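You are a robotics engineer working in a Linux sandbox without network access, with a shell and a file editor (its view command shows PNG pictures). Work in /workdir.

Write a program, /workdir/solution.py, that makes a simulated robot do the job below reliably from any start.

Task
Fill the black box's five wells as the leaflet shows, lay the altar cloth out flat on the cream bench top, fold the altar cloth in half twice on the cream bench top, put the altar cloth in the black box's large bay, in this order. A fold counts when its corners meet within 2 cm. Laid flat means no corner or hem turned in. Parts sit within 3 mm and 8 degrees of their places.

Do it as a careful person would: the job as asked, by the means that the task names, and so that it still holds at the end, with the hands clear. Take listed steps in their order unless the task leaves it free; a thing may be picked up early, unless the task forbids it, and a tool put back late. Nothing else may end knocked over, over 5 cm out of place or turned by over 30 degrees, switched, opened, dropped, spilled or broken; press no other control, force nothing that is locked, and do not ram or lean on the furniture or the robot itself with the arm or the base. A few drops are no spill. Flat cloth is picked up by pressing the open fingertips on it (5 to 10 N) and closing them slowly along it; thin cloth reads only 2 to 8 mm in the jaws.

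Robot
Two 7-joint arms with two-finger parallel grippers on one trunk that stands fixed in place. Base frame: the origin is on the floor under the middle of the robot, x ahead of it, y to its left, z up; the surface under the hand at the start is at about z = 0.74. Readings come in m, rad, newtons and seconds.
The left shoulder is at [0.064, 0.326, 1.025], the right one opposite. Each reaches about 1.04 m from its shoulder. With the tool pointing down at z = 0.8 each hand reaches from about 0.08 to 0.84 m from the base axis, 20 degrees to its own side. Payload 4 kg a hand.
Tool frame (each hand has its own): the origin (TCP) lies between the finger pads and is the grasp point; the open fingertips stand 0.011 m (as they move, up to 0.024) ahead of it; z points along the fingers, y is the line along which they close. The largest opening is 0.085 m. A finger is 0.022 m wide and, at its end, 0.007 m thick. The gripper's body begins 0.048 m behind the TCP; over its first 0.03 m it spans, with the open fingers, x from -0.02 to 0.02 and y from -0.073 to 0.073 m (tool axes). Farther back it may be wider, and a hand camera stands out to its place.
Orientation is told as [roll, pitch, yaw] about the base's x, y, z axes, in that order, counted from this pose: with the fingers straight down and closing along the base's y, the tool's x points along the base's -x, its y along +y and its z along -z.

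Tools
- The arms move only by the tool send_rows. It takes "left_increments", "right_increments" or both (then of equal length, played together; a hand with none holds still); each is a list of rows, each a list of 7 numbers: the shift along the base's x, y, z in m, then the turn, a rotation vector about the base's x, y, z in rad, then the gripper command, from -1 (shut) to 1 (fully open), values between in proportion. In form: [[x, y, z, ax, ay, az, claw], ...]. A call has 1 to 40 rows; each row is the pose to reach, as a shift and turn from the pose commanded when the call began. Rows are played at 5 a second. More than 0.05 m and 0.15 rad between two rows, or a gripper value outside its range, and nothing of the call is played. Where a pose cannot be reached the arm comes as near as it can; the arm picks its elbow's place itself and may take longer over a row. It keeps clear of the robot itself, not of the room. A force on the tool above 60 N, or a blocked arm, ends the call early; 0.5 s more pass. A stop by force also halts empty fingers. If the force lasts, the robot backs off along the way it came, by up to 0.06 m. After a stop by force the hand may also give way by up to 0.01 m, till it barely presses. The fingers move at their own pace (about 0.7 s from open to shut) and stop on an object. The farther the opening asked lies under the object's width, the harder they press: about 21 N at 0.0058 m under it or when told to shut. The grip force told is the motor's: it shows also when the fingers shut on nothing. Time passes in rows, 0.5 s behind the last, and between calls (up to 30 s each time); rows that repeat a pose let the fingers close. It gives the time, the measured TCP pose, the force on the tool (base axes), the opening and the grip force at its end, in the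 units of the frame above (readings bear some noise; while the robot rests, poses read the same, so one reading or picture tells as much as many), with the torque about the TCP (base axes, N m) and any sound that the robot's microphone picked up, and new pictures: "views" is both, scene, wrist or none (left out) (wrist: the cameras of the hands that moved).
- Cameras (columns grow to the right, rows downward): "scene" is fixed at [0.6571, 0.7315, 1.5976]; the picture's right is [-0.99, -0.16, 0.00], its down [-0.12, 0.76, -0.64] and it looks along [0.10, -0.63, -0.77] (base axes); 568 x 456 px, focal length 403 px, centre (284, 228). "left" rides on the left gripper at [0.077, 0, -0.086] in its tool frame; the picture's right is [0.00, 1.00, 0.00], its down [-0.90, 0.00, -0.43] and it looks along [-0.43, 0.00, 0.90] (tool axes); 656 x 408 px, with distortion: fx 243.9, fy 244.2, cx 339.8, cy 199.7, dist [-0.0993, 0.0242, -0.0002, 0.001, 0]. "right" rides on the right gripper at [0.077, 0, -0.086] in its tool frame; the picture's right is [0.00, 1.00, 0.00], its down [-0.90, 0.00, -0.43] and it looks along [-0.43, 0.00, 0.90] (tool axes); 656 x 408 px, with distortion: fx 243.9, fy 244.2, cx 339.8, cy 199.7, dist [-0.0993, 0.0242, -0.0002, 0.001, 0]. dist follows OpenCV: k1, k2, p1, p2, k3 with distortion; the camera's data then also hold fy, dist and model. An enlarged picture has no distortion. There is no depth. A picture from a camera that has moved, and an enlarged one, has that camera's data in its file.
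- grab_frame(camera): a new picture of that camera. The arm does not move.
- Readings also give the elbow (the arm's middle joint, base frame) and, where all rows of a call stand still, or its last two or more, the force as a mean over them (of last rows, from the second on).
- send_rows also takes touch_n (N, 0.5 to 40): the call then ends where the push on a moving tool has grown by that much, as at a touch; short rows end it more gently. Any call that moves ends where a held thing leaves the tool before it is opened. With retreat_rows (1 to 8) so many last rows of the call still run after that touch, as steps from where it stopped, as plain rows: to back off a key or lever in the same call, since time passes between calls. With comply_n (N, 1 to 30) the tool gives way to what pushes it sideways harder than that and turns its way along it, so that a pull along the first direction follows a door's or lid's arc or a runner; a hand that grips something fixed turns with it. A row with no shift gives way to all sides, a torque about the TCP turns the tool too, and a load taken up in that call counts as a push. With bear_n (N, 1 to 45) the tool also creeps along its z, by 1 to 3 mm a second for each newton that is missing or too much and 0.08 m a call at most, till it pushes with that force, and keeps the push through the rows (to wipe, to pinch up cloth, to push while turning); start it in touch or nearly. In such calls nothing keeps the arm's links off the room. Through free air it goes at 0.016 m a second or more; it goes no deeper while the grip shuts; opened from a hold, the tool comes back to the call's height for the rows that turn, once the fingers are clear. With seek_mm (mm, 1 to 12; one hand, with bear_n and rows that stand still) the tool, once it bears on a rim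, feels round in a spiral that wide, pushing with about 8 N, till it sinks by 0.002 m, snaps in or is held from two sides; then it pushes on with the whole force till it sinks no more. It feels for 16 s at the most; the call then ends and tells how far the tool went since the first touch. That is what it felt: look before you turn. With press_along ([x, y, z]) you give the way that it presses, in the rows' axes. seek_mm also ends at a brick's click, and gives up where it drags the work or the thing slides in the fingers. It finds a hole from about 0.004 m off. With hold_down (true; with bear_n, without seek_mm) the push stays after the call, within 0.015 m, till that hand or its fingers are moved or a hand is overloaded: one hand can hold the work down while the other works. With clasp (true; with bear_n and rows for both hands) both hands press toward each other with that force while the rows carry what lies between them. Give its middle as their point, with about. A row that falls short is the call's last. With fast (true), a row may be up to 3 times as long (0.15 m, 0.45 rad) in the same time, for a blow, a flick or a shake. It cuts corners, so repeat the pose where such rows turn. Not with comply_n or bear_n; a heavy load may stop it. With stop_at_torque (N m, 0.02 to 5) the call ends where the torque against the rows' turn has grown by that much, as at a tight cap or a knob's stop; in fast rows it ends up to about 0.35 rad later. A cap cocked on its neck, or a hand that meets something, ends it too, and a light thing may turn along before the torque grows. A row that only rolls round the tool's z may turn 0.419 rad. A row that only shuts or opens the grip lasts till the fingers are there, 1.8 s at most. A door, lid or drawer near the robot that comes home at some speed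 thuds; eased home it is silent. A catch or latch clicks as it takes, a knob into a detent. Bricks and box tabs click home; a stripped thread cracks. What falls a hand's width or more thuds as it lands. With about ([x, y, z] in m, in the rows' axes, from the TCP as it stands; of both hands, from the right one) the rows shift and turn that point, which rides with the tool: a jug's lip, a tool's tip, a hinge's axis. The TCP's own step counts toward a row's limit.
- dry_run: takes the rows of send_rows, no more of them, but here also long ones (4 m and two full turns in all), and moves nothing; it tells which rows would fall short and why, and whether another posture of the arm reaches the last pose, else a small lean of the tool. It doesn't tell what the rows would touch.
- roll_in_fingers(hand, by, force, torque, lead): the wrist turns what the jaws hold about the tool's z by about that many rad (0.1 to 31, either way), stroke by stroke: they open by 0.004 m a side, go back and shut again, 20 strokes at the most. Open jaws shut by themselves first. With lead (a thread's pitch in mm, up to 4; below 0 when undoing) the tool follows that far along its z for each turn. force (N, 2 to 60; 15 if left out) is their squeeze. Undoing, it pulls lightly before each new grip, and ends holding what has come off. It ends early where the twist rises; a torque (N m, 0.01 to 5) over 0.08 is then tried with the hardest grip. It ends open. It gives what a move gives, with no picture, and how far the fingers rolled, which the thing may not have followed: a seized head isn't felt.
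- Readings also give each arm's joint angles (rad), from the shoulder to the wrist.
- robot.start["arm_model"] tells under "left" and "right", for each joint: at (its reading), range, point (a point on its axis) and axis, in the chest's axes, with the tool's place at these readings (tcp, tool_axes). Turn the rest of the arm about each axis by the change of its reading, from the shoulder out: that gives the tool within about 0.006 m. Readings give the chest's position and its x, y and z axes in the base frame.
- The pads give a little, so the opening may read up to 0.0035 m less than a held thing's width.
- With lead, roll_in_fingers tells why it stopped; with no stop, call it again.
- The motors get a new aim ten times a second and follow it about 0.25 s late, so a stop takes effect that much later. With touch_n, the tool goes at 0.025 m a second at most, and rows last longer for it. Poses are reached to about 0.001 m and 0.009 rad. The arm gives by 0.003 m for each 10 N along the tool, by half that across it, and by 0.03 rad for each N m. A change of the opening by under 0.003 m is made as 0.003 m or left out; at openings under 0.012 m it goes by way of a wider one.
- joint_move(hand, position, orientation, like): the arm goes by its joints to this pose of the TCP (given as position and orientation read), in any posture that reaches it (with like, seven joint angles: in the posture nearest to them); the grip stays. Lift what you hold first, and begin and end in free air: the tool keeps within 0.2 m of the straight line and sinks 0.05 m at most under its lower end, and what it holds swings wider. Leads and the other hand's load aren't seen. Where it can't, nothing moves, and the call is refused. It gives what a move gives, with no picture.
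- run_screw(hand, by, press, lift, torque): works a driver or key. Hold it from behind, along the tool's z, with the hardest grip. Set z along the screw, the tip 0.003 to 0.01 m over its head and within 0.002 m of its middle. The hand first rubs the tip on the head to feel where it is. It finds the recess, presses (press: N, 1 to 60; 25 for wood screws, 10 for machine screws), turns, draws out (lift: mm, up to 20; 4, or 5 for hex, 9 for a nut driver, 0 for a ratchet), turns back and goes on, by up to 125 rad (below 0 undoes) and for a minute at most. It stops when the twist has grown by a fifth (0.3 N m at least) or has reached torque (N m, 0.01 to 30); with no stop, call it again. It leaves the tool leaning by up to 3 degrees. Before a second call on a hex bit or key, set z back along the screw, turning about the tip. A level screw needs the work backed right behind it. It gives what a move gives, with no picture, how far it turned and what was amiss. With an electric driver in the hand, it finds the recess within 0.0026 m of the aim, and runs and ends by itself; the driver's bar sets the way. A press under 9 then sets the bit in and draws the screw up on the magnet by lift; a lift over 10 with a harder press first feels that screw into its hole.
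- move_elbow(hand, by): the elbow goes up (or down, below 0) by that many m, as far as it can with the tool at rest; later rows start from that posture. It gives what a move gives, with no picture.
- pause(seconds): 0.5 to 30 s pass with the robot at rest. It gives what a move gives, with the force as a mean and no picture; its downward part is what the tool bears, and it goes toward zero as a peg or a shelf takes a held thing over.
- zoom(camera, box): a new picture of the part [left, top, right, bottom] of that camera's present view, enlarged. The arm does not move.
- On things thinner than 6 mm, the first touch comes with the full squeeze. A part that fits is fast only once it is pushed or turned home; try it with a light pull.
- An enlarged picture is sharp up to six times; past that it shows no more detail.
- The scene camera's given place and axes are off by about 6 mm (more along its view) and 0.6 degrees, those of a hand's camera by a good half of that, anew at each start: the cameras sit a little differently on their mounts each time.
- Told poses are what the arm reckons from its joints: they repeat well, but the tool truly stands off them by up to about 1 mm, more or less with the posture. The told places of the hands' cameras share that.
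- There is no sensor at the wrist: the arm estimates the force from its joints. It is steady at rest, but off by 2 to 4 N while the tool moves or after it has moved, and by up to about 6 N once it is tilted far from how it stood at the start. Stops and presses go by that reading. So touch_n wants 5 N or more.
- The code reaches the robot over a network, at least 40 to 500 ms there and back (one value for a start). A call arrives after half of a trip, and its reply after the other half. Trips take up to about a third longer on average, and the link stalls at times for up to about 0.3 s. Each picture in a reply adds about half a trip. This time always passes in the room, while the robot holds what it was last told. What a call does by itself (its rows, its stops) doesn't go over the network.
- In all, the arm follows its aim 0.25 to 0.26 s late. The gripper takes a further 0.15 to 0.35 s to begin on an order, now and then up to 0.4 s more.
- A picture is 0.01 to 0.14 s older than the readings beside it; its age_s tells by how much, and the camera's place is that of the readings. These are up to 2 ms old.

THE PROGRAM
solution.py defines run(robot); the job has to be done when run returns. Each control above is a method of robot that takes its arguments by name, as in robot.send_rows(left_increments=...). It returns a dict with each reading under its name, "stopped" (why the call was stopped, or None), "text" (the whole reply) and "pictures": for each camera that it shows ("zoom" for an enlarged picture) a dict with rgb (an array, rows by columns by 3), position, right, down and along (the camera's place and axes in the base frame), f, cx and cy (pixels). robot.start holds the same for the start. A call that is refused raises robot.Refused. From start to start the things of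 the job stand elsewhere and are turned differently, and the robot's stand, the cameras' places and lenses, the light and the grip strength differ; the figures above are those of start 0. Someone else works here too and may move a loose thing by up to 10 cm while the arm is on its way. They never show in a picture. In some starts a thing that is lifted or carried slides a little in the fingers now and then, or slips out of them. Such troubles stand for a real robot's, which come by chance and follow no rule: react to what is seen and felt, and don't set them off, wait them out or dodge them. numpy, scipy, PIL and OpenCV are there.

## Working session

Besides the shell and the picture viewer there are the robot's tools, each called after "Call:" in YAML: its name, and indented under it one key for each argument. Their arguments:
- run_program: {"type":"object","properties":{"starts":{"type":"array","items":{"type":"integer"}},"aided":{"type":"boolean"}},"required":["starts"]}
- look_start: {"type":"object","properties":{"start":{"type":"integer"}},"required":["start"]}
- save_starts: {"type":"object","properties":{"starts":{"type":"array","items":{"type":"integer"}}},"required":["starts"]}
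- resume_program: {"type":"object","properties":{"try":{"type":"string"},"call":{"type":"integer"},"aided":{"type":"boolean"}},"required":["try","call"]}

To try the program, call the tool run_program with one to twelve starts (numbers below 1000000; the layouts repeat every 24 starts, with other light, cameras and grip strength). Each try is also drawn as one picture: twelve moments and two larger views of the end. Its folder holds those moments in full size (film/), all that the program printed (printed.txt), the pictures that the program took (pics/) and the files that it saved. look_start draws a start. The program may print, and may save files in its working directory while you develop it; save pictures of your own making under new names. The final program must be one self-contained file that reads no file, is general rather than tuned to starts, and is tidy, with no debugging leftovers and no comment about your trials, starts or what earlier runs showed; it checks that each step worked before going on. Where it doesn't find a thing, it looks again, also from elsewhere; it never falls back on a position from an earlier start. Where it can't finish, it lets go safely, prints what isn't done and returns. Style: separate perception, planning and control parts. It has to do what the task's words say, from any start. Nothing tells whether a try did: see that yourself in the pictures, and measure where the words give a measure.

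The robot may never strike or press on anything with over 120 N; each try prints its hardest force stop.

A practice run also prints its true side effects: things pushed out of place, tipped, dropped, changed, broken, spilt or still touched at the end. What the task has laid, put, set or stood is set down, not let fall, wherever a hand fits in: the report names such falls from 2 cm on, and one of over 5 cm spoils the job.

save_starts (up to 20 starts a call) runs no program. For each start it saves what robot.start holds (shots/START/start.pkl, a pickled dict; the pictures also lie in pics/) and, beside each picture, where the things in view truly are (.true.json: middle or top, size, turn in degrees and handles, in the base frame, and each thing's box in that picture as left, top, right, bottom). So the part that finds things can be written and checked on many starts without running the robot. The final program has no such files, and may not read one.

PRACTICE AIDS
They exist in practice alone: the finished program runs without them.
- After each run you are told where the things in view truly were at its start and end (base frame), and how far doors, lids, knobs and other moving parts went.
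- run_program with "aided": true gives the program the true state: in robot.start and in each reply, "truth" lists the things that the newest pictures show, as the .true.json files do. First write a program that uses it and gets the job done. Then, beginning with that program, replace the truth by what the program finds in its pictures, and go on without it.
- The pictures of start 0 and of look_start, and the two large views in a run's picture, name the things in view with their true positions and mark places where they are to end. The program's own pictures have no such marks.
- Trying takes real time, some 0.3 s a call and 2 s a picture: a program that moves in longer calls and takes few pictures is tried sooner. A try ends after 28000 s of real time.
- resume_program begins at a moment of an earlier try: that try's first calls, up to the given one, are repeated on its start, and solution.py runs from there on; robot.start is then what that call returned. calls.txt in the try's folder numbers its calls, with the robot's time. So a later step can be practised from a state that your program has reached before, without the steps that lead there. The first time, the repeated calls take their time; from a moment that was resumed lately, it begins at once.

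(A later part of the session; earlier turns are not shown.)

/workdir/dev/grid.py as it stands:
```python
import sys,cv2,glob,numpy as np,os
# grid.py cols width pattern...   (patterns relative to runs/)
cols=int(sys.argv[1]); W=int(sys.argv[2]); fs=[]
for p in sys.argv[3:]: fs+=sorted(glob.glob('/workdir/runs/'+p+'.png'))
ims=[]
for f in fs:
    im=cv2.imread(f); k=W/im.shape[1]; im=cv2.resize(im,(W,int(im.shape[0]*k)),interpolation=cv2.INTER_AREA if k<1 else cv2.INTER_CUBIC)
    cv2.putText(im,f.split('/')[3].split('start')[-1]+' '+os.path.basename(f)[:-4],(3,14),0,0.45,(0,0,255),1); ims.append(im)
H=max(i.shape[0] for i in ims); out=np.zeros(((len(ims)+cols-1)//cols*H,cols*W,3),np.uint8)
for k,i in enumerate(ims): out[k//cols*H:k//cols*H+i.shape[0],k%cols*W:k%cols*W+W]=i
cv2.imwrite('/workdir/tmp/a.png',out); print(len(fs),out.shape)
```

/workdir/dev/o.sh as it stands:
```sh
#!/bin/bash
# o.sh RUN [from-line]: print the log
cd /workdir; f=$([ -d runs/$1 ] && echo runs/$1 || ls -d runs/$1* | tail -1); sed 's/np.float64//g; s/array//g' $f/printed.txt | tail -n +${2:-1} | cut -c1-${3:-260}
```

```bash
cd /workdir && cat src/f2_plan_cloth.py
```

```text
# ======================================================================================
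# Planning: the cloth
# ======================================================================================

TOUCH_Z = 0.765     # of the TCP when the fingertips stand on the bench
HELD_BELOW = 0.018  # from the TCP down to the pinched cloth
TIGHT, ROOMY = 0.004, 0.02  # reach to spare for a move to be made now, and for one that is only foreseen
OVER_CLOTH, ARMS_BERTH = 0.85, 0.04
CORNER_INSET, CORNER_LEAN = 0.035, 0.35
MOSTLY_OPEN = 0.64  # a share of the cloth that no doubled one shows
WIPE_INSET, WIPE_BEYOND, WIPE_LEANS = 0.028, 0.003, (0.25, 0.38, 0.5, 0.65, 0.8)


@dataclass(frozen=True)
class Sweep:
    """How held cloth is lifted and laid down again."""
    lift: tuple       # the held line's shift toward the trailing side, and its height, before it travels
    waypoints: tuple  # its distance from where it ends, its height, the hands' tilt, and their further swing for reach
    lead: float       # the laid cloth reaches from this far before the held line
    trail: float      # to this far behind it
    width: float
    border: float     # bench left free before it


# Just after the hem has met the bench the way down is shallow, so that the hem trails and is not turned under.
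HANG = Sweep((0.0, 1.0), ((0.42, 1.2, 0.3, 1.1), (0.4, 1.165, 0.3, 1.1), (0.35, 1.14, 0.3, 1.1), (0.2, 0.99, 0.3, 0.8),
                          (0.05, 0.82, 0.15, 0.5), (0.0, 0.773, 0.0, 0.5)), 0.03, 0.39, 0.22, 0.05)
SPREAD = Sweep((0.0, 0.95), ((0.32, 1.075, 0.5, 1.0), (0.31, 1.05, 0.5, 1.0), (0.27, 1.033, 0.5, 1.0), (0.16, 0.925, 0.4, 0.8),
                             (0.05, 0.808, 0.15, 0.4), (0.0, 0.771, 0.0, 0.3)), 0.025, 0.291, 0.316, 0.025)
UNFURL = Sweep((0.0, 0.95), ((0.27, 1.02, 0.3, 1.0), (0.26, 0.985, 0.3, 1.0), (0.22, 0.965, 0.3, 1.0), (0.14, 0.895, 0.25, 0.8),
                             (0.05, 0.805, 0.1, 0.5), (0.0, 0.772, 0.0, 0.4)), 0.02, 0.22, 0.44, 0.02)
FIRST_FOLD = Sweep((0.0, 0.9), ((0.205, 0.93, 0.0, 0.5), (0.195, 0.908, 0.0, 0.5), (0.15, 0.893, 0.0, 0.5), (0.108, 0.858, 0.0, 0.4),
                                (0.045, 0.798, 0.0, 0.3), (0.0, 0.772, 0.0, 0.2)), 0.016, 0.142, 0.316, 0.02)


@dataclass(frozen=True)
class Flap:
    """A part of a stack that is slid out over the bench's edge, to be taken by its faces."""
    ends: tuple    # choices of the corners round the flap, with those opposite
    length: float  # of the cloth between the jaws
    play: float    # it may overhang by this much more


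SHORT_END = Flap((([3, 0], [2, 1]), ([2, 1], [3, 0])), 0.019, 0.007)
OPEN_CORNER = Flap((([0], [2]),), 0.036, 0.009)
EDGE_TILT, EDGE_OPEN, EDGE_GAP, EDGE_DIP = 1.0, 0.07, 0.004, 0.043
FLAP_FALL = 0.026  # how far beyond the fingertips the held end comes to lie
SLIDE_LAG, SLIDE_LAG_TURN = 0.003, 0.03  # of a stack behind the fingertips that slide it
HALF_Z, QUARTER_Z = BENCH_Z + 0.005, BENCH_Z + 0.008


@dataclass
class Carry:
    """One hand's poses for taking a flap, lifting it, laying it down and drawing away with this opening;
    and where the cloth then lies."""
    hand: str
    grip: list
    lift: list
    lay: list
    leave: list
    opening: float
    patch: np.ndarray


def tipped(way, angle):
    """The turn that swings downward fingers toward this bearing."""
    return turn(-angle * heading(way + PI / 2))


def by_tips(point, way, tilt, side, opening=0.0):
    """The pose with the lower fingertip at the point. The fingers tilt toward `way` and close in that upright plane."""
    axes = tipped(way, tilt) @ tool(way + side * PI / 2)
    across = np.cos(tilt) * heading(way) + np.sin(tilt) * UP
    return point + opening / 2 * across - (0.024 - 1.6 * opening ** 2) * axes[:, 2], axes


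def tips_route(hand, stations, side, margin, **limits):
    """The poses for these stations (point, way, least tilt, greatest tilt), or None if one is out of reach."""
    route = [next((pose for pose in (by_tips(point, way, tilt, side) for tilt in np.arange(least, most + 0.01, 0.05))
                   if spare_reach(hand, *pose, **limits) > margin), None) for point, way, least, most in stations]
    return route if all(route) else None


def hands_apart(poses, berth=0.015):
    """Whether the two arms with their hands and cameras keep this far from each other, uncrossed."""
    if len(poses) < 2:
        return True
    balls = []
    for hand in HANDS:
        at, axes = poses[hand]
        wrist = at - WRIST_TO_TCP * axes[:, 2]
        elbow = wrist - FOREARM * forearm_way(wrist - SHOULDER[hand])
        balls.append(np.vstack([np.linspace(wrist, elbow, 6), np.linspace(elbow, SHOULDER[hand], 7)[1:3],
                                at - np.outer((0.05, 0.12, 0.18, 0.24), axes[:, 2]), at + axes @ CAMERA_SEAT]))
    radii = np.array([0.053] * 8 + [0.04, 0.042, 0.048, 0.048, 0.03])
    gaps = np.linalg.norm(balls[0][:, None] - balls[1], axis=-1) - radii[:, None] - radii
    return gaps.min() > berth and balls[0][0, 1] > balls[1][0, 1] - 0.04


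@dataclass
class Pinch:
    """Where the fingers gather a ridge of cloth, the bearing of the ridge on the camera's side and the lean along it."""
    point: np.ndarray
    facing: float
    lean: float

    def pose(self, z=TOUCH_Z):
        return at_height(self.point, z), tool(self.facing, self.lean)


def pinches_along(hand, point, ridge, leans, margin):
    """The pinches in reach whose fingers lean along the ridge by these angles; the camera stays on the upper side."""
    options = [Pinch(point, wrap(ridge + flip), lean * np.cos(flip)) for lean in leans for flip in (0.0, PI)]
    return [pinch for pinch in options if pinch.lean > -0.2 and reaches(hand, *pinch.pose(), margin)]


@dataclass
class Hold:
    """The pinches {hand: Pinch} that hold the cloth, and a frame on their line that heads the way it is to trail."""
    pinches: dict
    line: Frame

    def poses(self, line, z, tilt, slack, margin):
        """The hands' poses with the held line brought to `line` at this height, or None."""
        poses = {}
        for hand, pinch in self.pinches.items():
            point = line.point(*self.line.local(pinch.point), z - HELD_BELOW)
            held = -HELD_BELOW * pinch.pose()[1][2]
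            axes = tipped(line.yaw, tilt) @ tool(pinch.facing + line.yaw - self.line.yaw, pinch.lean)
            swings = (tipped(bearing(point - SHOULDER[hand]), swing) @ axes for swing in np.arange(0, slack + 0.01, 0.1))
            poses[hand] = next(((point - swung @ held, swung) for swung in swings
                                if spare_reach(hand, point - swung @ held, swung) > margin), None)
            if not poses[hand]:
                return None
        return poses if hands_apart(poses) else None

    def route(self, goal, sweep, margin):
        """The hands' poses from the lift on until the cloth is laid with its held line on `goal`, or None."""
        back, top, tilt, slack = sweep.waypoints[0]
        swing, lifted = wrap(goal.yaw - self.line.yaw), self.line.point(sweep.lift[0], 0, 0)
        stations = [(Frame((1 - share) * lifted + share * goal.point(back, 0, 0), self.line.yaw + share * swing),
                     top if share else sweep.lift[1], share * tilt, slack)
                    for share in np.linspace(0, 1, 3 + int(abs(swing) / 0.45))[:-1]]
        stations += [(Frame(goal.point(back, 0, 0), goal.yaw), *rest) for back, *rest in sweep.waypoints]
        route = []
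        for station in reversed(stations):
            route.insert(0, self.poses(*station, margin))
            if not route[0]:
                return None
        return route


@dataclass(frozen=True)
class Stretch:
    """A way to hang the cloth from two corners."""
    span: float   # between the hands when the cloth is taut
    splay: float  # between each corner's bisector and the way the cloth trails
    sweep: Sweep

    def hold(self, pinches, corners, width):
        """The hold on the corners {hand: Corner}, the left one as seen along the trail first, with the hands this far apart."""
        first, second = (pinches[hand].point for hand in corners)
        line, square = Frame((first + second) / 2, bearing(second - first) + PI / 2), {}
        for (hand, corner), side in zip(corners.items(), (1, -1)):
            flipped = np.cos(pinches[hand].facing - corner.inward) < 0
            square[hand] = Pinch(line.point(0, side * width / 2, 0), line.yaw - side * self.splay + PI * flipped,
                                 0.0 if flipped else CORNER_LEAN)
        return Hold(square, line)


BY_EDGE, BY_DIAGONAL = Stretch(0.245, PI / 4, SPREAD), Stretch(0.375, PI / 2, UNFURL)


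def footprint(goal, sweep, trail=None):
    """The laid cloth's corners, counter-clockwise from the left end of the held side."""
    lead, trail, half = -sweep.lead, trail or sweep.trail, sweep.width / 2
    return np.array([goal.point(*corner, goal.origin[2]) for corner in ((lead, half), (lead, -half), (trail, -half), (trail, half))])


class Layout:
    """Plans where on the bench the cloth is worked, so that each later step stays in reach."""

    def __init__(self, bench, box, box_hand, usual, berth=ARMS_BERTH):
        """With `usual`, only the leans of the hands that suit each step best are tried."""
        self.bench, self.box, self.box_hand, self.usual, self.berth = bench, box, box_hand, usual, berth
        self.places, self.foreseen = {}, {}

    def leans(self, best, others):
        return best if self.usual else best + others

    def side_by_side(self, poses):
        """Whether both hands can come down to these poses together."""
        return all(hands_apart({hand: (at_height(at, z), axes) for hand, (at, axes) in poses.items()}, self.berth)
                   for z in (TOUCH_Z, OVER_CLOTH))

    def is_free(self, quad, border=0.01, gap=0.04):
        """Whether the four-sided patch lies on the bench's front half, this far from its edge and from the box."""
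        rim = np.vstack([np.linspace(a, b, 8) for a, b in zip(quad, np.roll(quad, 1, 0))])
        wells = np.array([well_of(self.box, part) for part in PARTS])
        aheads = self.bench.local(rim)[:, 0]
        return (border < aheads.min() and aheads.max() < 0.38 and box_clearance(self.box, rim).min() > gap
                and np.linalg.norm(rim[:, None] - wells, axis=-1).min() > 0.11)

    def is_clear(self, point):
        """Whether fingertips can press here: on the bench beside the box, or well inside its bay."""
        return (0.012 < self.bench.local(point)[0] < 0.38 and box_clearance(self.box, point) > 0.05
                or np.abs(self.box.local(point)).max() < BAY_HALF - 0.055)

    def goals(self, sweep):
        """Free places for the held line, those first that lie near the robot with the cloth trailing away from it."""
        if sweep not in self.places:
            options, depth = [], sweep.lead + sweep.trail
            for quarter, ahead, left in itertools.product(range(4), (0.0, 0.035, 0.08), np.arange(-0.6, 0.61, 0.03)):
                way = self.bench.yaw + quarter * PI / 2
                middle = self.bench.point(sweep.border + ahead + (sweep.width if quarter % 2 else depth) / 2, left, BENCH_Z)
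                goal = Frame(middle + (sweep.lead - depth / 2) * heading(way), way)
                if self.is_free(footprint(goal, sweep, max(sweep.trail, sweep.waypoints[1][0]))):
                    options.append((abs(middle[1]) + 2 * ahead + 0.2 * abs(wrap(way)), goal))
            self.places[sweep] = [goal for _, goal in sorted(options, key=lambda option: option[0])]
        return self.places[sweep]

    def allows(self, step, quad):
        """Whether a later step could be planned, with reach to spare, for cloth that lies on this patch."""
        key = step, quad.round(3).tobytes()
        if key not in self.foreseen:
            self.foreseen[key] = bool(step(self, quad, ROOMY))
        return self.foreseen[key]

    def lay(self, hold, sweep, margin, then=None):
        """A goal and the route that lays the held cloth there, such that the step `then` can follow; or None."""
        if hold.poses(hold.line, sweep.lift[1], 0.0, sweep.waypoints[0][3], margin):
            for goal in self.goals(sweep):
                route = hold.route(goal, sweep, margin)
                if route and (not then or self.allows(then, footprint(goal, sweep))):
                    return goal, route
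        return None

    def landing(self, point):
        """Places where hanging cloth can be set down, the nearest to this point first."""
        spots = self.bench.grid([0.1], np.arange(-0.5, 0.51, 0.03), BENCH_Z)[0]
        return sorted(spots, key=lambda spot: span(spot, point) + (box_clearance(self.box, spot) < 0.18))

    # ---- spreading

    def corner_pinches(self, hand, corner):
        point = corner.point + CORNER_INSET * heading(corner.inward)
        return [pinch for askew in (0.0, 0.5, -0.5) if self.is_clear(point) for pinch in
                pinches_along(hand, point, corner.inward + askew, (CORNER_LEAN, 0.1, 0.6, -0.35, -0.6), TIGHT)]

    def stretch(self, stretch, first, second):
        """Which hand takes which of the two corners, and how: (stretch, {hand: Corner}, {hand: Pinch}) or None."""
        for hands in sorted(itertools.permutations(HANDS), key=lambda hands: (second.point - first.point)[1] * OUTWARD[hands[0]]):
            corners = dict(zip(hands, (first, second)))
            for pair in itertools.product(*(self.corner_pinches(hand, corners[hand])[:4] for hand in hands)):
                pinches = dict(zip(hands, pair))
                hold = stretch.hold(pinches, corners, stretch.span)
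                if (self.side_by_side({hand: pinch.pose() for hand, pinch in pinches.items()})
                        and all(turns_freely(hand, pinches[hand], hold.pinches[hand]) for hand in hands)
                        and hold.poses(hold.line, 0.86, 0.0, 0.6, TIGHT) and self.lay(hold, stretch.sweep, TIGHT)):
                    return stretch, corners, pinches
        return None

    def by_edge(self, outline, attempt):
        """The most promising stretch between neighbouring corners. Later attempts draw lots between close ones,
        so that none repeats for ever."""
        corners = outline.triangle() or [corner for corner in outline.corners()
                                         if corner.merit > 0.4 and outline.share > MOSTLY_OPEN]
        lots = np.random.default_rng(attempt)
        pairs = [(first, second) for first, second in zip(corners, corners[1:] + corners[:1])
                 if 0.24 < span(first.point, second.point) < CLOTH_SIDE + 0.015]
        pairs.sort(key=lambda pair: -pair[0].merit - pair[1].merit - 0.1 * attempt * lots.random()
                   - 0.2 * np.sin(self.bench.yaw - bearing(pair[1].point - pair[0].point)))
        return next(filter(None, (self.stretch(BY_EDGE, *pair) for pair in pairs)), None)

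    def by_diagonal(self, outline):
        """The stretch between the ends of a cloth that lies so long that these must be opposite corners.
        The triangle is to point at the robot, for then it opens away from it."""
        ends = sorted(outline.tips(outline.farthest), key=lambda end: self.bench.local(end.point)[1])
        return self.stretch(BY_DIAGONAL, *ends) if span(ends[0].point, ends[1].point) > 0.368 else None

    def choose_one(self, outline, attempt):
        """The hold on a corner, or failing that on any clear place, with the goal and route that lay the cloth out."""
        lots = np.random.default_rng(attempt)
        corners = sorted(outline.corners(), key=lambda corner: -corner.merit - 0.1 * attempt * lots.random())
        inside = [Corner(outline.middle + share * (point - outline.middle), bearing(outline.middle - point), 0.0)
                  for share in (0.3, 0.7) for point in outline.points[::30]]
        for corner in corners + inside:
            for hand in sorted(HANDS, key=lambda hand: span(corner.point, SHOULDER[hand])):
                for pinch in self.corner_pinches(hand, corner)[:1]:
                    hold = Hold({hand: pinch}, Frame(pinch.point, corner.inward))
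                    plan = self.lay(hold, HANG, TIGHT)
                    if plan:
                        return hold, *plan
        return None

    def wipe(self, hand, corner, goal, least_lean=0.0):
        """The poses that slide the corner under the fingertips until it lies like the goal, or None."""
        ends = [end.point + WIPE_INSET * heading(end.inward) for end in (corner, goal)]
        swing, poses = np.clip(wrap(goal.inward - corner.inward), -1.2, 1.2), []
        for share in np.linspace(0, 1, 4):
            at = at_height((1 - share) * ends[0] + share * ends[1], TOUCH_Z)
            away, facing = bearing(at - SHOULDER[hand]), bearing(ends[0] - SHOULDER[hand]) + (share - 0.5) * swing
            leaning = (tipped(away, lean) @ tool(facing) for lean in WIPE_LEANS if lean >= least_lean and self.is_clear(at))
            poses.append(next(((at, axes) for axes in leaning if reaches(hand, at, axes, TIGHT)), None))
        return poses if all(poses) else None

    def wipes(self, moves):
        """Hands for the first of these moves (corner, goal) that one can make, and for a second along with it."""
        alone = [(hand, move) for move in moves for hand in sorted(HANDS, key=lambda hand: span(move[1].point, SHOULDER[hand]))
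                 if self.wipe(hand, *move)]
        if not alone:
            return None
        hand, first = alone[0]
        leans = sorted(itertools.product((0.0, 0.5, 0.8), repeat=2), key=sum)
        for second in (move for move in moves if move is not first):
            orders = sorted(itertools.permutations(HANDS), key=lambda hands: (second[1].point - first[1].point)[1] * OUTWARD[hands[0]])
            for least, hands in itertools.product(leans, orders):
                wipes = {hand: self.wipe(hand, *move, lean) for hand, move, lean in zip(hands, (first, second), least)}
                if all(wipes.values()) and all(self.side_by_side(dict(zip(wipes, poses))) for poses in zip(*wipes.values())):
                    return wipes
        return {hand: self.wipe(hand, *first)}

    def draw_out(self, outline):
        """The wipe that draws a plain, outlying corner of the heap along the bench, to the side where there is room."""
        left = self.bench.local(outline.middle)[1]
        side = np.sign(self.bench.local(self.box.origin)[1] + 0.45 - left)
        outlying = [(corner.merit + 5 * out, corner) for corner in outline.corners()
                    for out in [side * (self.bench.local(corner.point)[1] - left)] if out > 0.03 and corner.merit > 0.6]
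        for (_, corner), length in itertools.product(sorted(outlying, key=lambda option: -option[0]), (0.3, 0.25, 0.2)):
            goal = self.bench.point(0.16, left + side * length, BENCH_Z)
            wipes = self.wipes([(corner, Corner(goal, bearing(outline.middle - goal), 1.0))])
            if wipes:
                return wipes
        return None

    def square_up(self, outline):
        """The wipes that bring two corners onto a square that can be folded: those that lie far off, or else
        the two opposite ones that most need drawing apart."""
        corners = outline.four_corners()
        if not corners:
            return None
        points = np.array([corner.point for corner in corners])
        near = self.bench.local(points.mean(0))[1]
        for left in sorted(np.arange(-0.6, 0.61, 0.015), key=lambda left: abs(left - near)):
            square = footprint(Frame(self.bench.point(SPREAD.border + SPREAD.lead, left, BENCH_Z), self.bench.yaw), SPREAD)
            if self.is_free(square) and self.allows(Layout.first_fold, square):
                square = in_order_of(points, square)
                outward = (square - square.mean(0)) / span(square[0], square.mean(0))
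                ways = np.linalg.norm(square - points, axis=1)
                gains = ((square - points) * outward).sum(1) + 0.3 * ways
                order = np.argsort(-ways if np.sort(ways)[-2] > 0.1 else -gains - 100 * (gains + np.roll(gains, 2)))
                return self.wipes([(corners[k], Corner(square[k] + WIPE_BEYOND * outward[k], bearing(-outward[k]), 1.0))
                                   for k in order])
        return None

    # ---- folding

    def holds_across(self, ends, insets, leans, shift, margin):
        """The two-hand holds on the line between these ends; each hand's leans count inward. The half that comes
        to lie on top takes the shorter way round the crease, so the line is shifted toward it."""
        way = bearing(ends[1] - ends[0])
        orders = sorted(itertools.permutations(HANDS), key=lambda hands: np.sin(way) * OUTWARD[hands[0]])
        for hands, trailing in itertools.product(orders, (way + PI / 2, way - PI / 2)):
            line = np.array(ends) + shift * heading(trailing)
            options = [pinches_along(hand, end + inset * heading(inward), inward, choice, margin)[:2]
                       for hand, end, inset, inward, choice in zip(hands, line, insets, (way, way + PI), leans)]
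            for pair in itertools.product(*options):
                if self.side_by_side({hand: pinch.pose() for hand, pinch in zip(hands, pair)}):
                    yield Hold(dict(zip(hands, pair)), Frame(line.mean(0), trailing))

    def first_fold(self, quad, margin):
        """The hold, goal and route that fold the flat cloth, or None."""
        middles, leans = (quad + np.roll(quad, -1, 0)) / 2, self.leans((0.35, 0.5), (0.15, -0.1, -0.35))
        holds = [hold for k in (0, 1) for hold in self.holds_across(middles[k::2], (0.026, 0.026), (leans, leans), 0.003, margin)]
        for hold in sorted(holds, key=lambda hold: -np.cos(hold.line.yaw - self.bench.yaw)):
            plan = self.lay(hold, FIRST_FOLD, margin, Layout.slide_half)
            if plan:
                return hold, *plan
        return None

    def slide(self, quad, middle, swing, margin):
        """The hand and poses that slide the stack under the fingertips to this place and turn it so far; or None."""
        start, left = quad.mean(0), self.bench.local(middle)[1]
        pivots = [(start + middle) / 2] * int(abs(swing) < 0.3)
        pivots += [self.bench.point(span(quad[0], start), left + shift, BENCH_Z) for shift in (0, 0.04, -0.04, 0.08, -0.08)]
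        shares = np.r_[0, np.linspace(0.15, 1, 1 + int(abs(swing) / 0.4)), 1] * (swing + SLIDE_LAG_TURN * np.tanh(10 * swing))
        for leans, pivot in itertools.product(((0.0,), (0.0, 0.15, -0.15, 0.3, -0.3, 0.45)), pivots):
            points = [start, *[pivot] * (len(shares) - 2), middle + SLIDE_LAG * unit(at_height(middle - pivot, 0) + 1e-9)]
            if not all(self.is_free(moved(quad, *station), -0.06, 0.02) for station in list(zip(points, shares))[1:]):
                continue
            for hand, aside in itertools.product(sorted(HANDS, key=lambda hand: span(pivot, SHOULDER[hand])), (0, 0.5, -0.5)):
                facing = bearing(pivot - SHOULDER[hand]) - 0.25 * OUTWARD[hand] - swing / 2 + aside
                poses = [next((pose for pose in (pressing(point, facing + share, lean) for lean in leans)
                               if reaches(hand, *pose, margin)), None) for point, share in zip(points, shares)]
                if all(poses):
                    return hand, poses
        return None

    def slide_out(self, quad, flap, then, margin, best=0):
        """The slide that makes the flap overhang, if possible its end `best`, where the step `then` can follow;
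        and the patch after it. Or None."""
        options, here = [], self.bench.local(quad.mean(0))[1]
        for (end, (near, far)), left in itertools.product(enumerate(flap.ends), np.r_[here, np.arange(-0.6, 0.61, 0.03)]):
            near, far = quad[near].mean(0), quad[far].mean(0)
            swing = wrap(self.bench.yaw - bearing(far - near))
            middle = self.bench.point(span(near, far) / 2 - flap.length - EDGE_GAP, left, BENCH_Z)
            options.append((abs(left - here) + 2 * (end != best), middle, swing))
        for _, middle, swing in sorted(options, key=lambda option: option[0]):
            patch = moved(quad, middle, swing)
            slide = self.is_free(patch, -0.06) and then(self, patch, margin + 0.008) and self.slide(quad, middle, swing, margin)
            if slide:
                return *slide, patch
        return None

    def slide_half(self, quad, margin, best=0):
        return self.slide_out(quad, SHORT_END, Layout.second_fold, margin, best)

    def slide_quarter(self, quad, margin):
        return self.slide_out(quad, OPEN_CORNER, Layout.stow, margin)

    def lip(self, quad, flap):
        """If the flap overhangs as it should: a frame where the fingertips meet on it, and the corners opposite."""
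        near, far = min(flap.ends, key=lambda ends: self.bench.local(quad[ends[0]].mean(0))[0])
        end, way = quad[near].mean(0), bearing(quad[far].mean(0) - quad[near].mean(0))
        depth = -self.bench.local(end)[0] - EDGE_GAP
        if abs(wrap(way - self.bench.yaw)) > 0.12 or not -0.006 < depth - flap.length < flap.play:
            return None, far
        return Frame(at_height(end + min(depth, flap.length) * heading(way), BENCH_Z + 0.002), way), far

    @staticmethod
    def edge_grip(hand, lip, side, margin):
        """The poses that bring the lower finger in under the flap, raise it and shut the jaws; or None."""
        grip = [by_tips(lip.point(ahead, 0, lip.origin[2] + rise), lip.yaw, EDGE_TILT, side, opening)
                for ahead, rise, opening in ((-0.035, 0.02, EDGE_OPEN), (-0.035, -EDGE_DIP, EDGE_OPEN),
                                             (0, -EDGE_DIP, EDGE_OPEN), (0, 0, EDGE_OPEN), (0, 0.003, 0.0))]
        return grip if all(spare_reach(hand, *pose) > margin for pose in grip) else None

    def second_fold(self, quad, margin):
        """The carry that lays the half's overhanging end on its other one, or None. The crease joins the first two corners."""
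        lip, far = self.lip(quad, SHORT_END)
        if not lip:
            return None
        end = lip.local(quad[far].mean(0))[0]
        arm = CLOTH_SIDE / 2 - FLAP_FALL
        stations = [(lip.point(end - CLOTH_SIDE / 2 + ahead * arm, 0, HALF_Z + rise * arm), lip.yaw, tilt, tilt + 0.25)
                    for ahead, rise, tilt in ((-0.63, 0.68, 0.7), (0, 1.05, 0.3), (0.63, 0.65, 0.25), (1, 0.115, 0.25))]
        creased = (quad[[1, 3]] + quad[[0, 2]]) / 2
        patch = np.array([quad[3], quad[0], *creased] if 3 in far else [quad[2], *creased[::-1], quad[1]])
        for hand in sorted(HANDS, key=lambda hand: span(lip.origin, SHOULDER[hand])):
            side = -OUTWARD[hand]
            grip, route = self.edge_grip(hand, lip, side, margin), tips_route(hand, stations, side, margin + 0.03)
            if grip and route:
                at, axes = route[-1]
                leave = [(at + ahead * heading(lip.yaw) + rise * UP, axes) for ahead, rise in ((0.02, 0.008), (0.03, 0.05))]
                return Carry(hand, grip, route[:2], route[2:], leave, 0.04, patch + (QUARTER_Z - patch[0, 2]) * UP)
        return None

    def stow(self, quad, margin):
        """The carry that takes the quarter by its first corner, where all layers end, and trails it across the bay
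        toward the wells; or None."""
        hand, (lip, _) = self.box_hand, self.lip(quad, OPEN_CORNER)
        if not lip:
            return None
        side = max((1, -1), key=lambda side: np.cos(self.box.yaw + side * 0.75 * PI - self.bench.yaw))
        bay = Frame(self.box.origin, self.box.yaw + side * 0.75 * PI)
        stations = [(lip.point(0.05, 0, 0.847), lip.yaw, 0.75, 0.9), (lip.point(0.11, 0, 0.98), lip.yaw, 0.45, 0.8)]
        stations += [(bay.point(ahead, 0, z), bay.yaw, tilt, tilt + slack) for ahead, z, tilt, slack in (
            (0.07, 0.98, 0.45, 0.45), (0.1, 0.93, 0.45, 0.45), (0.084, 0.908, 0.45, 0.4), (0.036, 0.86, 0.45, 0.3),
            (-0.012, 0.806, 0.4, 0.2), (-0.053, 0.764, 0.3, 0.1))]
        grip, route = self.edge_grip(hand, lip, side, margin), tips_route(hand, stations, side, margin, most_twist=2.95)
        if not (grip and route):
            return None
        leave = [(route[-1][0] + rise * UP, route[-1][1]) for rise in (0.008, 0.07)]
        patch = moved(quad + 0.005 * UP, bay.origin, bay.yaw - lip.yaw)
        return Carry(hand, grip, route[:3], route[3:], leave, 0.025, patch)


def pressing(point, facing, lean):
    """The pose whose wide open fingertips stand on either side of the point."""
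    return at_height(point - 0.017 * np.sin(lean) * heading(facing), TOUCH_Z), tool(facing, lean)


def turns_freely(hand, before, after):
    """Whether the wrist gets from one pinch's facing to the other's the short way round."""
    return abs(free_facing(hand, *before.pose(), before.facing) - free_facing(hand, *after.pose(), after.facing)) < PI
```

```bash
cd /workdir && ls runs/087_start19/pics && python3 dev/grid.py 3 600 '087_start19/pics/*zoom*.png'
```

```text
168_zoom.json
168_zoom.png
171_left.json
171_left.png
171_right.json
171_right.png
172_scene.json
172_scene.png
179_zoom.json
179_zoom.png
181_zoom.json
181_zoom.png
183_zoom.json
183_zoom.png
185_zoom.json
185_zoom.png
187_zoom.json
187_zoom.png
189_zoom.json
189_zoom.pngTraceback (most recent call last):
  File "/workdir/dev/grid.py", line 9, in <module>
    H=max(i.shape[0] for i in ims); out=np.zeros(((len(ims)+cols-1)//cols*H,cols*W,3),np.uint8)
ValueError: max() iterable argument is empty
```

View /workdir/tmp/a.png

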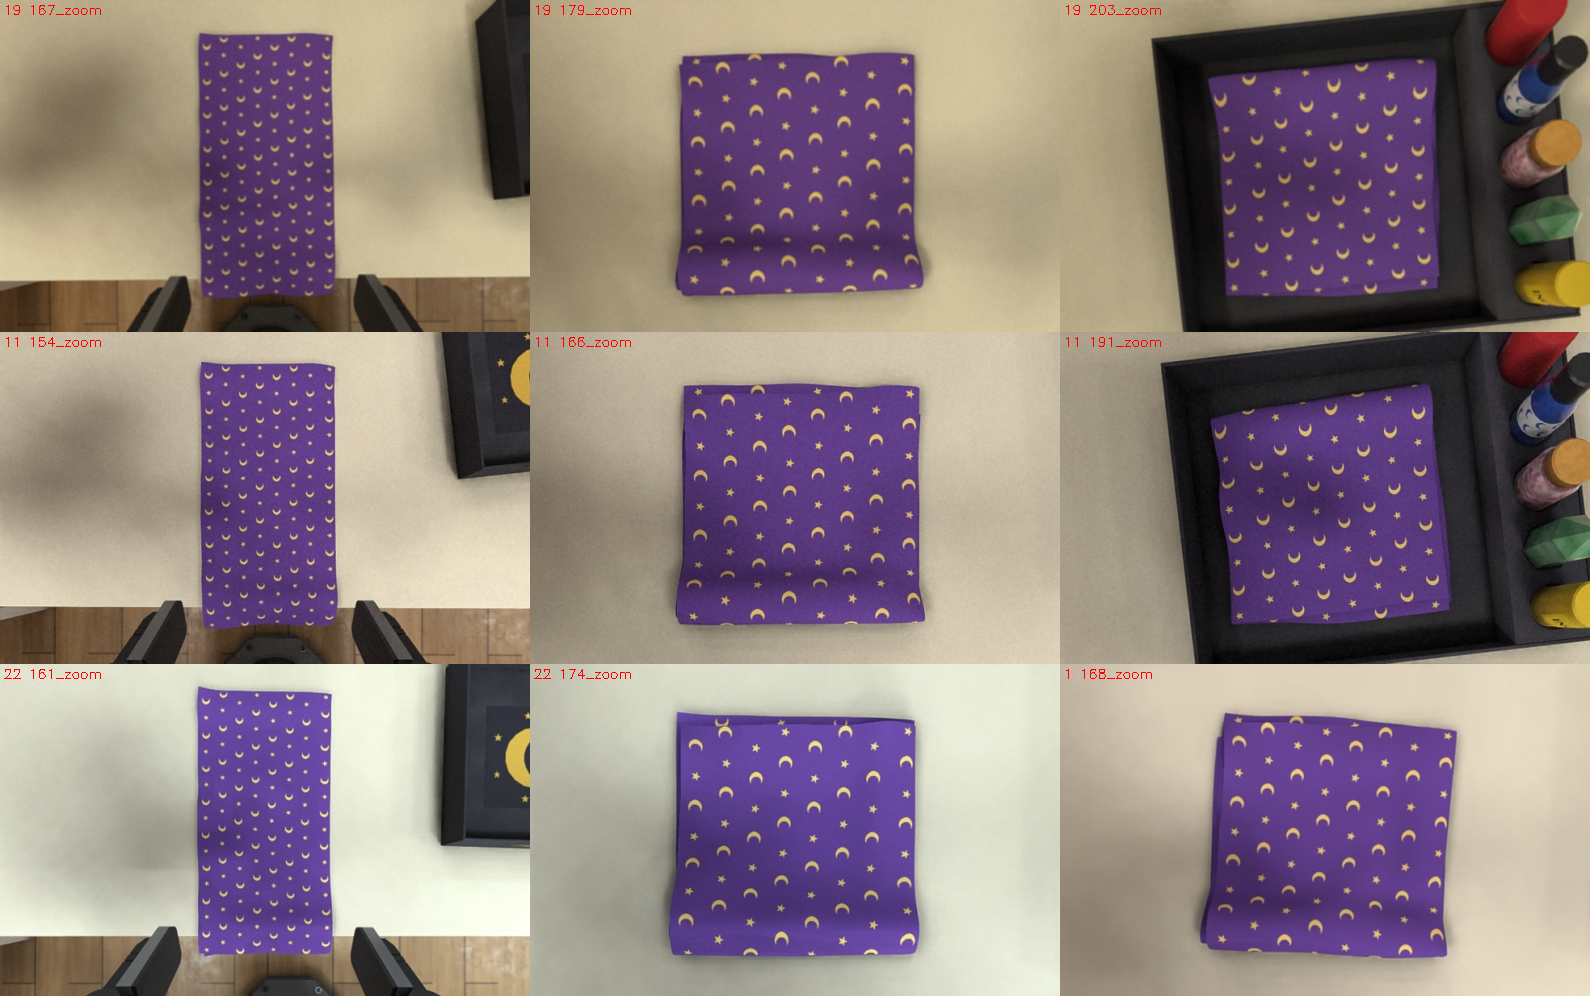

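```bash
cd /workdir && cat dev/grid.py; python3 dev/grid.py 3 600 '087_start19/pics/1[78]*_zoom'
```

```text
import sys,cv2,glob,numpy as np,os
# grid.py cols width pattern...   (patterns relative to runs/)
cols=int(sys.argv[1]); W=int(sys.argv[2]); fs=[]
for p in sys.argv[3:]: fs+=sorted(glob.glob('/workdir/runs/'+p+'.png'))
ims=[]
for f in fs:
    im=cv2.imread(f); k=W/im.shape[1]; im=cv2.resize(im,(W,int(im.shape[0]*k)),interpolation=cv2.INTER_AREA if k<1 else cv2.INTER_CUBIC)
    cv2.putText(im,f.split('/')[3].split('start')[-1]+' '+os.path.basename(f)[:-4],(3,14),0,0.45,(0,0,255),1); ims.append(im)
H=max(i.shape[0] for i in ims); out=np.zeros(((len(ims)+cols-1)//cols*H,cols*W,3),np.uint8)
for k,i in enumerate(ims): out[k//cols*H:k//cols*H+i.shape[0],k%cols*W:k%cols*W+W]=i
cv2.imwrite('/workdir/tmp/a.png',out); print(len(fs),out.shape)
6 (752, 1800, 3)
```

View /workdir/tmp/a.png

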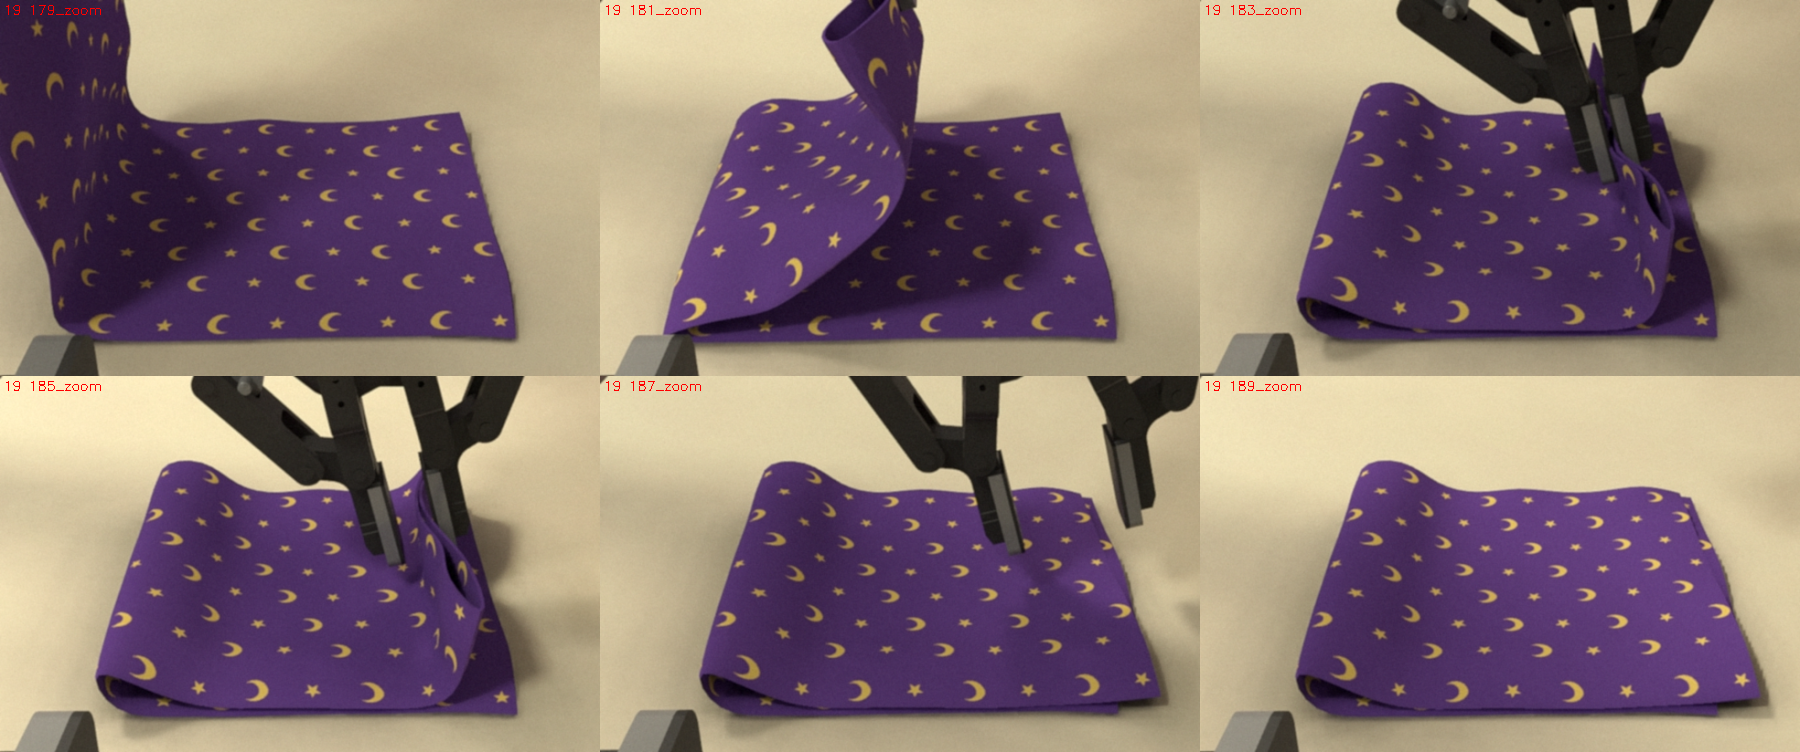

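```bash
cd /workdir && cat src/e2_cloth.py; dev/o.sh 086_start1 300 220 | tail -40
```

```text
# ======================================================================================
# Perception: the cloth
# ======================================================================================

CLOTH_SIDE = 0.316
OUTLINE_STEP = 0.002


@dataclass
class Corner:
    """A pointed place of the cloth's outline, the bearing of its bisector, and how much it looks like a true corner."""
    point: np.ndarray
    inward: float
    merit: float


@dataclass
class Outline:
    """The cloth's outline in a picture, counter-clockwise in even steps, and which of its points are no hidden stretch."""
    view: View
    points: np.ndarray
    sure: np.ndarray

    @property
    def area(self):
        return cv2.contourArea(self.points[:, :2].astype(np.float32))

    @property
    def share(self):
        return self.area / CLOTH_SIDE ** 2

    @property
    def middle(self):
        moments = cv2.moments(self.points[:, :2].astype(np.float32))
        return np.array([moments["m10"] / moments["m00"], moments["m01"] / moments["m00"], self.points[0, 2]])

    def chords(self, length):
        """From each point, the vectors to the points this far on and this far back."""
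        count = round(length / OUTLINE_STEP)
        return np.roll(self.points, -count, 0) - self.points, np.roll(self.points, count, 0) - self.points

    def angles(self, length):
        on, back = self.chords(length)
        return (np.arctan2(back[:, 1], back[:, 0]) - np.arctan2(on[:, 1], on[:, 0])) % (2 * PI)

    def corners(self):
        """The pointed places, in their order round the outline."""
        fine, coarse, (on, back) = self.angles(0.01), self.angles(0.034), self.chords(0.034)
        sharpness, corners = fine + self.angles(0.02), []
        for index in np.flatnonzero((fine < 2.15) & (coarse < 2.2)):
            near = np.arange(index - 10, index + 11) % len(fine)
            if sharpness[index] == sharpness[near].min() and self.sure[near[4:-4]].mean() > 0.8:
                blunt, rounded = coarse[index] - PI / 2, fine[index] - min(coarse[index], PI / 2)
                merit = 1 - max(0.8 * blunt, -0.3 * blunt) - 1.2 * max(rounded - 0.25, 0)
                corners.append(Corner(self.points[index], bearing(unit(on[index]) + unit(back[index])), merit))
        return [corner for corner in corners if corner.merit > 0]

    def tips(self, indices):
        """These places as corners, whatever their shape, in their order round the outline."""
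        on, back = self.chords(0.06)
        return [Corner(self.points[index], bearing(unit(on[index]) + unit(back[index])), 1.0) for index in sorted(indices)]

    @property
    def farthest(self):
        spans = np.linalg.norm(self.points[:, None] - self.points, axis=-1)
        return np.unravel_index(spans.argmax(), spans.shape)

    def triangle(self):
        """The three corners of a cloth that lies doubled along its diagonal, or None."""
        first, second = self.points[list(self.farthest)]
        areas = np.abs(np.cross(self.points - first, second - first)[:, 2]) / 2
        fits = span(first, second) > 0.37 and self.area < 1.3 * areas.max()
        return self.tips([*self.farthest, areas.argmax()]) if fits else None

    def four_corners(self):
        """The four pointed places that are likeliest to be the corners of a mostly open cloth, or None."""
        def merit(corners):
            points = np.array([corner.point for corner in corners])
            area = cv2.contourArea(points[:, :2].astype(np.float32)) / self.area
            return sum(corner.merit for corner in corners) + 3 * area if sides_of(points).max() < CLOTH_SIDE + 0.02 else 0

        best = max(itertools.combinations(self.corners(), 4), key=merit, default=None)
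        return best if best and merit(best) > 3.8 else None

    def quad(self):
        """The corners of the four-sided figure that the outline is nearest to, counter-clockwise."""
        quad = np.c_[cv2.boxPoints(cv2.minAreaRect((self.points[:, :2] * 1000).astype(np.float32))) / 1000,
                     np.full(4, self.points[0, 2])]
        for reach in (0.03, 0.012):
            refined = []
            for before, corner, after in zip(np.roll(quad, 1, 0), quad, np.roll(quad, -1, 0)):
                normals, offsets = [], []
                for other in (before, after):
                    side = Frame(corner, bearing(other - corner))
                    along, off = side.local(self.points).T
                    used = self.sure & (along > 0.016) & (along < 0.085) & (np.abs(off) < reach)
                    slope, offset = np.polyfit(along[used], off[used], 1) if used.sum() > 12 else (0.0, 0.0)
                    normals.append(heading(side.yaw + PI / 2 + np.arctan(slope))[:2])
                    offsets.append(normals[-1] @ side.point(0, offset, 0)[:2])
                refined.append(at_height(np.linalg.lstsq(np.array(normals), offsets, rcond=None)[0], corner[2]))
            quad = np.array(refined)
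        return quad

    def departures(self, quad):
        """How far each point strays from the four-sided figure."""
        return np.abs(beyond(quad, self.points))

    def ledge(self, corner, other, length):
        """Where a lower layer stands out, it lies in the shade of the upper one. The plainest such step in shade
        along this length of the side from the corner toward the other: how far in it lies, and its depth."""
        side, insets = Frame(corner, bearing(other - corner)), np.arange(-0.003, 0.034, 0.0005)
        inward = np.sign(side.local(self.middle)[1])
        pixels = self.view.project(side.grid(np.arange(0.004, length, 0.001), inward * insets, corner[2]))
        plain = self.view.sample(cv2.erode(self.view.mask("purple").astype(np.float32), disc(1)), pixels) > 0.99
        light = np.log(self.view.sample(self.view.shade[2], pixels) + 0.01)
        steps = cv2.blur((light[:, 6:] - light[:, :-6]) * (plain[:, 6:] & plain[:, :-6]), (1, 13))
        plainest = np.argsort(steps.max(1))[len(steps) // 2:]
        return float(np.median(insets[3 + steps.argmax(1)[plainest]])), float(np.median(steps.max(1)[plainest]))


def sides_of(quad):
    return np.linalg.norm(np.roll(quad, -1, 0) - quad, axis=1)


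def beyond_sides(quad, points):
    """How far each point lies outside each side of the counter-clockwise figure; below 0 it lies inside."""
    normals = np.cross(np.roll(quad, -1, 0) - quad, UP) / sides_of(quad)[:, None]
    return ((points[:, None] - quad) * normals).sum(-1)


def beyond(quad, points):
    return beyond_sides(quad, points).max(1)


def moved(quad, middle, swing):
    return at_height(middle, quad[0, 2]) + (quad - quad.mean(0)) @ turn(swing * UP).T


def in_order_of(model, quad):
    """The same corners, beginning with the one that answers to the model's first."""
    return max((np.roll(quad, k, 0) for k in range(4)), key=lambda rolled: (rolled * (model - model.mean(0))).sum())


def find_cloth(view, z=BENCH_Z + 0.002):
    """The outline of the purple cloth with its gold print, as it lies at this height; or None."""
    purple = tidied(view.mask("purple"), 1, 0)
    pieces = blobs(purple, 300)
    if not pieces:
        return None
    size = view.pixel_size(view.on_level(pieces[0].mean(0), z))
    hull = cv2.morphologyEx(purple.astype(np.uint8), cv2.MORPH_CLOSE, disc(0.02 / size)) > 0
    cloth = tidied(purple | (hull & view.mask("print", "dark")), 0, max(2, 0.004 / size))
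    pixels = max(cv2.findContours(cloth.astype(np.uint8), cv2.RETR_EXTERNAL, cv2.CHAIN_APPROX_NONE)[0],
                 key=cv2.contourArea)[:, 0].astype(float)
    pixels = np.mean([np.roll(pixels, shift, 0) for shift in range(-1, 2)], 0)
    points = view.on_level(pixels, z)
    if cv2.contourArea(points[:, :2].astype(np.float32), oriented=True) < 0:
        points = points[::-1]
    lengths = np.r_[0, np.cumsum(np.linalg.norm(np.diff(points, axis=0), axis=1))]
    marks = np.arange(0, lengths[-1], OUTLINE_STEP)
    outline = Outline(view, np.column_stack([np.interp(marks, lengths, column) for column in points.T]), None)
    if not 0.005 < outline.area < 0.13:
        return None
    on, back = outline.chords(0.006)
    beside = view.project(outline.points + np.cross(on - back, UP) * max(0.4, 4 * size / 0.012))
    outline.sure = view.inside(beside) & (view.sample(view.mask("ground", "print").astype(np.float32), beside[None])[0] > 0.5)
    return outline


def lies_flat(outline):
    """Whether the outline is the cloth's whole square, with no corner or hem turned in."""
    quad = outline.quad()
    tips = np.linalg.norm(outline.points[:, None] - quad, axis=-1).min(0)
    return (outline.share > 0.93 and sides_of(quad).min() > 0.95 * CLOTH_SIDE
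            and tips.max() < 0.008 and outline.departures(quad).max() < 0.009 and outline.sure.mean() > 0.85)


def neat_quad(outline, model, open_corners):
    """The outline's corners in the model's order if it has the model's size and its layers meet at these corners; or None."""
    quad = in_order_of(model, outline.quad())
    excess = sides_of(quad) - sides_of(model)
    ledges = [[outline.ledge(quad[k], quad[k - by], length) for by in (1, 3)] for k in open_corners for length in (0.05, 0.11)]
    gaps = [np.hypot(*(inset * (depth > 0.09) for inset, depth in pair)) for pair in ledges]
    log("neat?", sides_of(quad), outline.departures(quad).max(), "gaps", np.array(gaps), quad[:, :2])  # DEV
    neat = -0.02 < excess.min() and excess.max() < 0.016 and outline.departures(quad).max() < 0.016 and max(gaps, default=0) < 0.022
    return quad if neat else None


def fit_patch(outline, model, bench):
    """The model patch moved onto the outline, of which a part may droop over the bench's edge; None if they differ."""
    points = outline.points[outline.sure & (bench.local(outline.points)[:, 0] > 0.01)]
    if len(points) * OUTLINE_STEP < 0.6 * sides_of(model).sum():
        return None
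    fit = least_squares(lambda move: beyond(moved(model, move, move[2]), points), [*outline.middle[:2], 0.0],
                        loss="soft_l1", f_scale=0.002)
    log("fit", fit.x, np.percentile(np.abs(fit.fun), [50, 90, 100]))  # DEV
    return moved(model, fit.x, fit.x[2]) if np.percentile(np.abs(fit.fun), 90) < 0.008 else None
```

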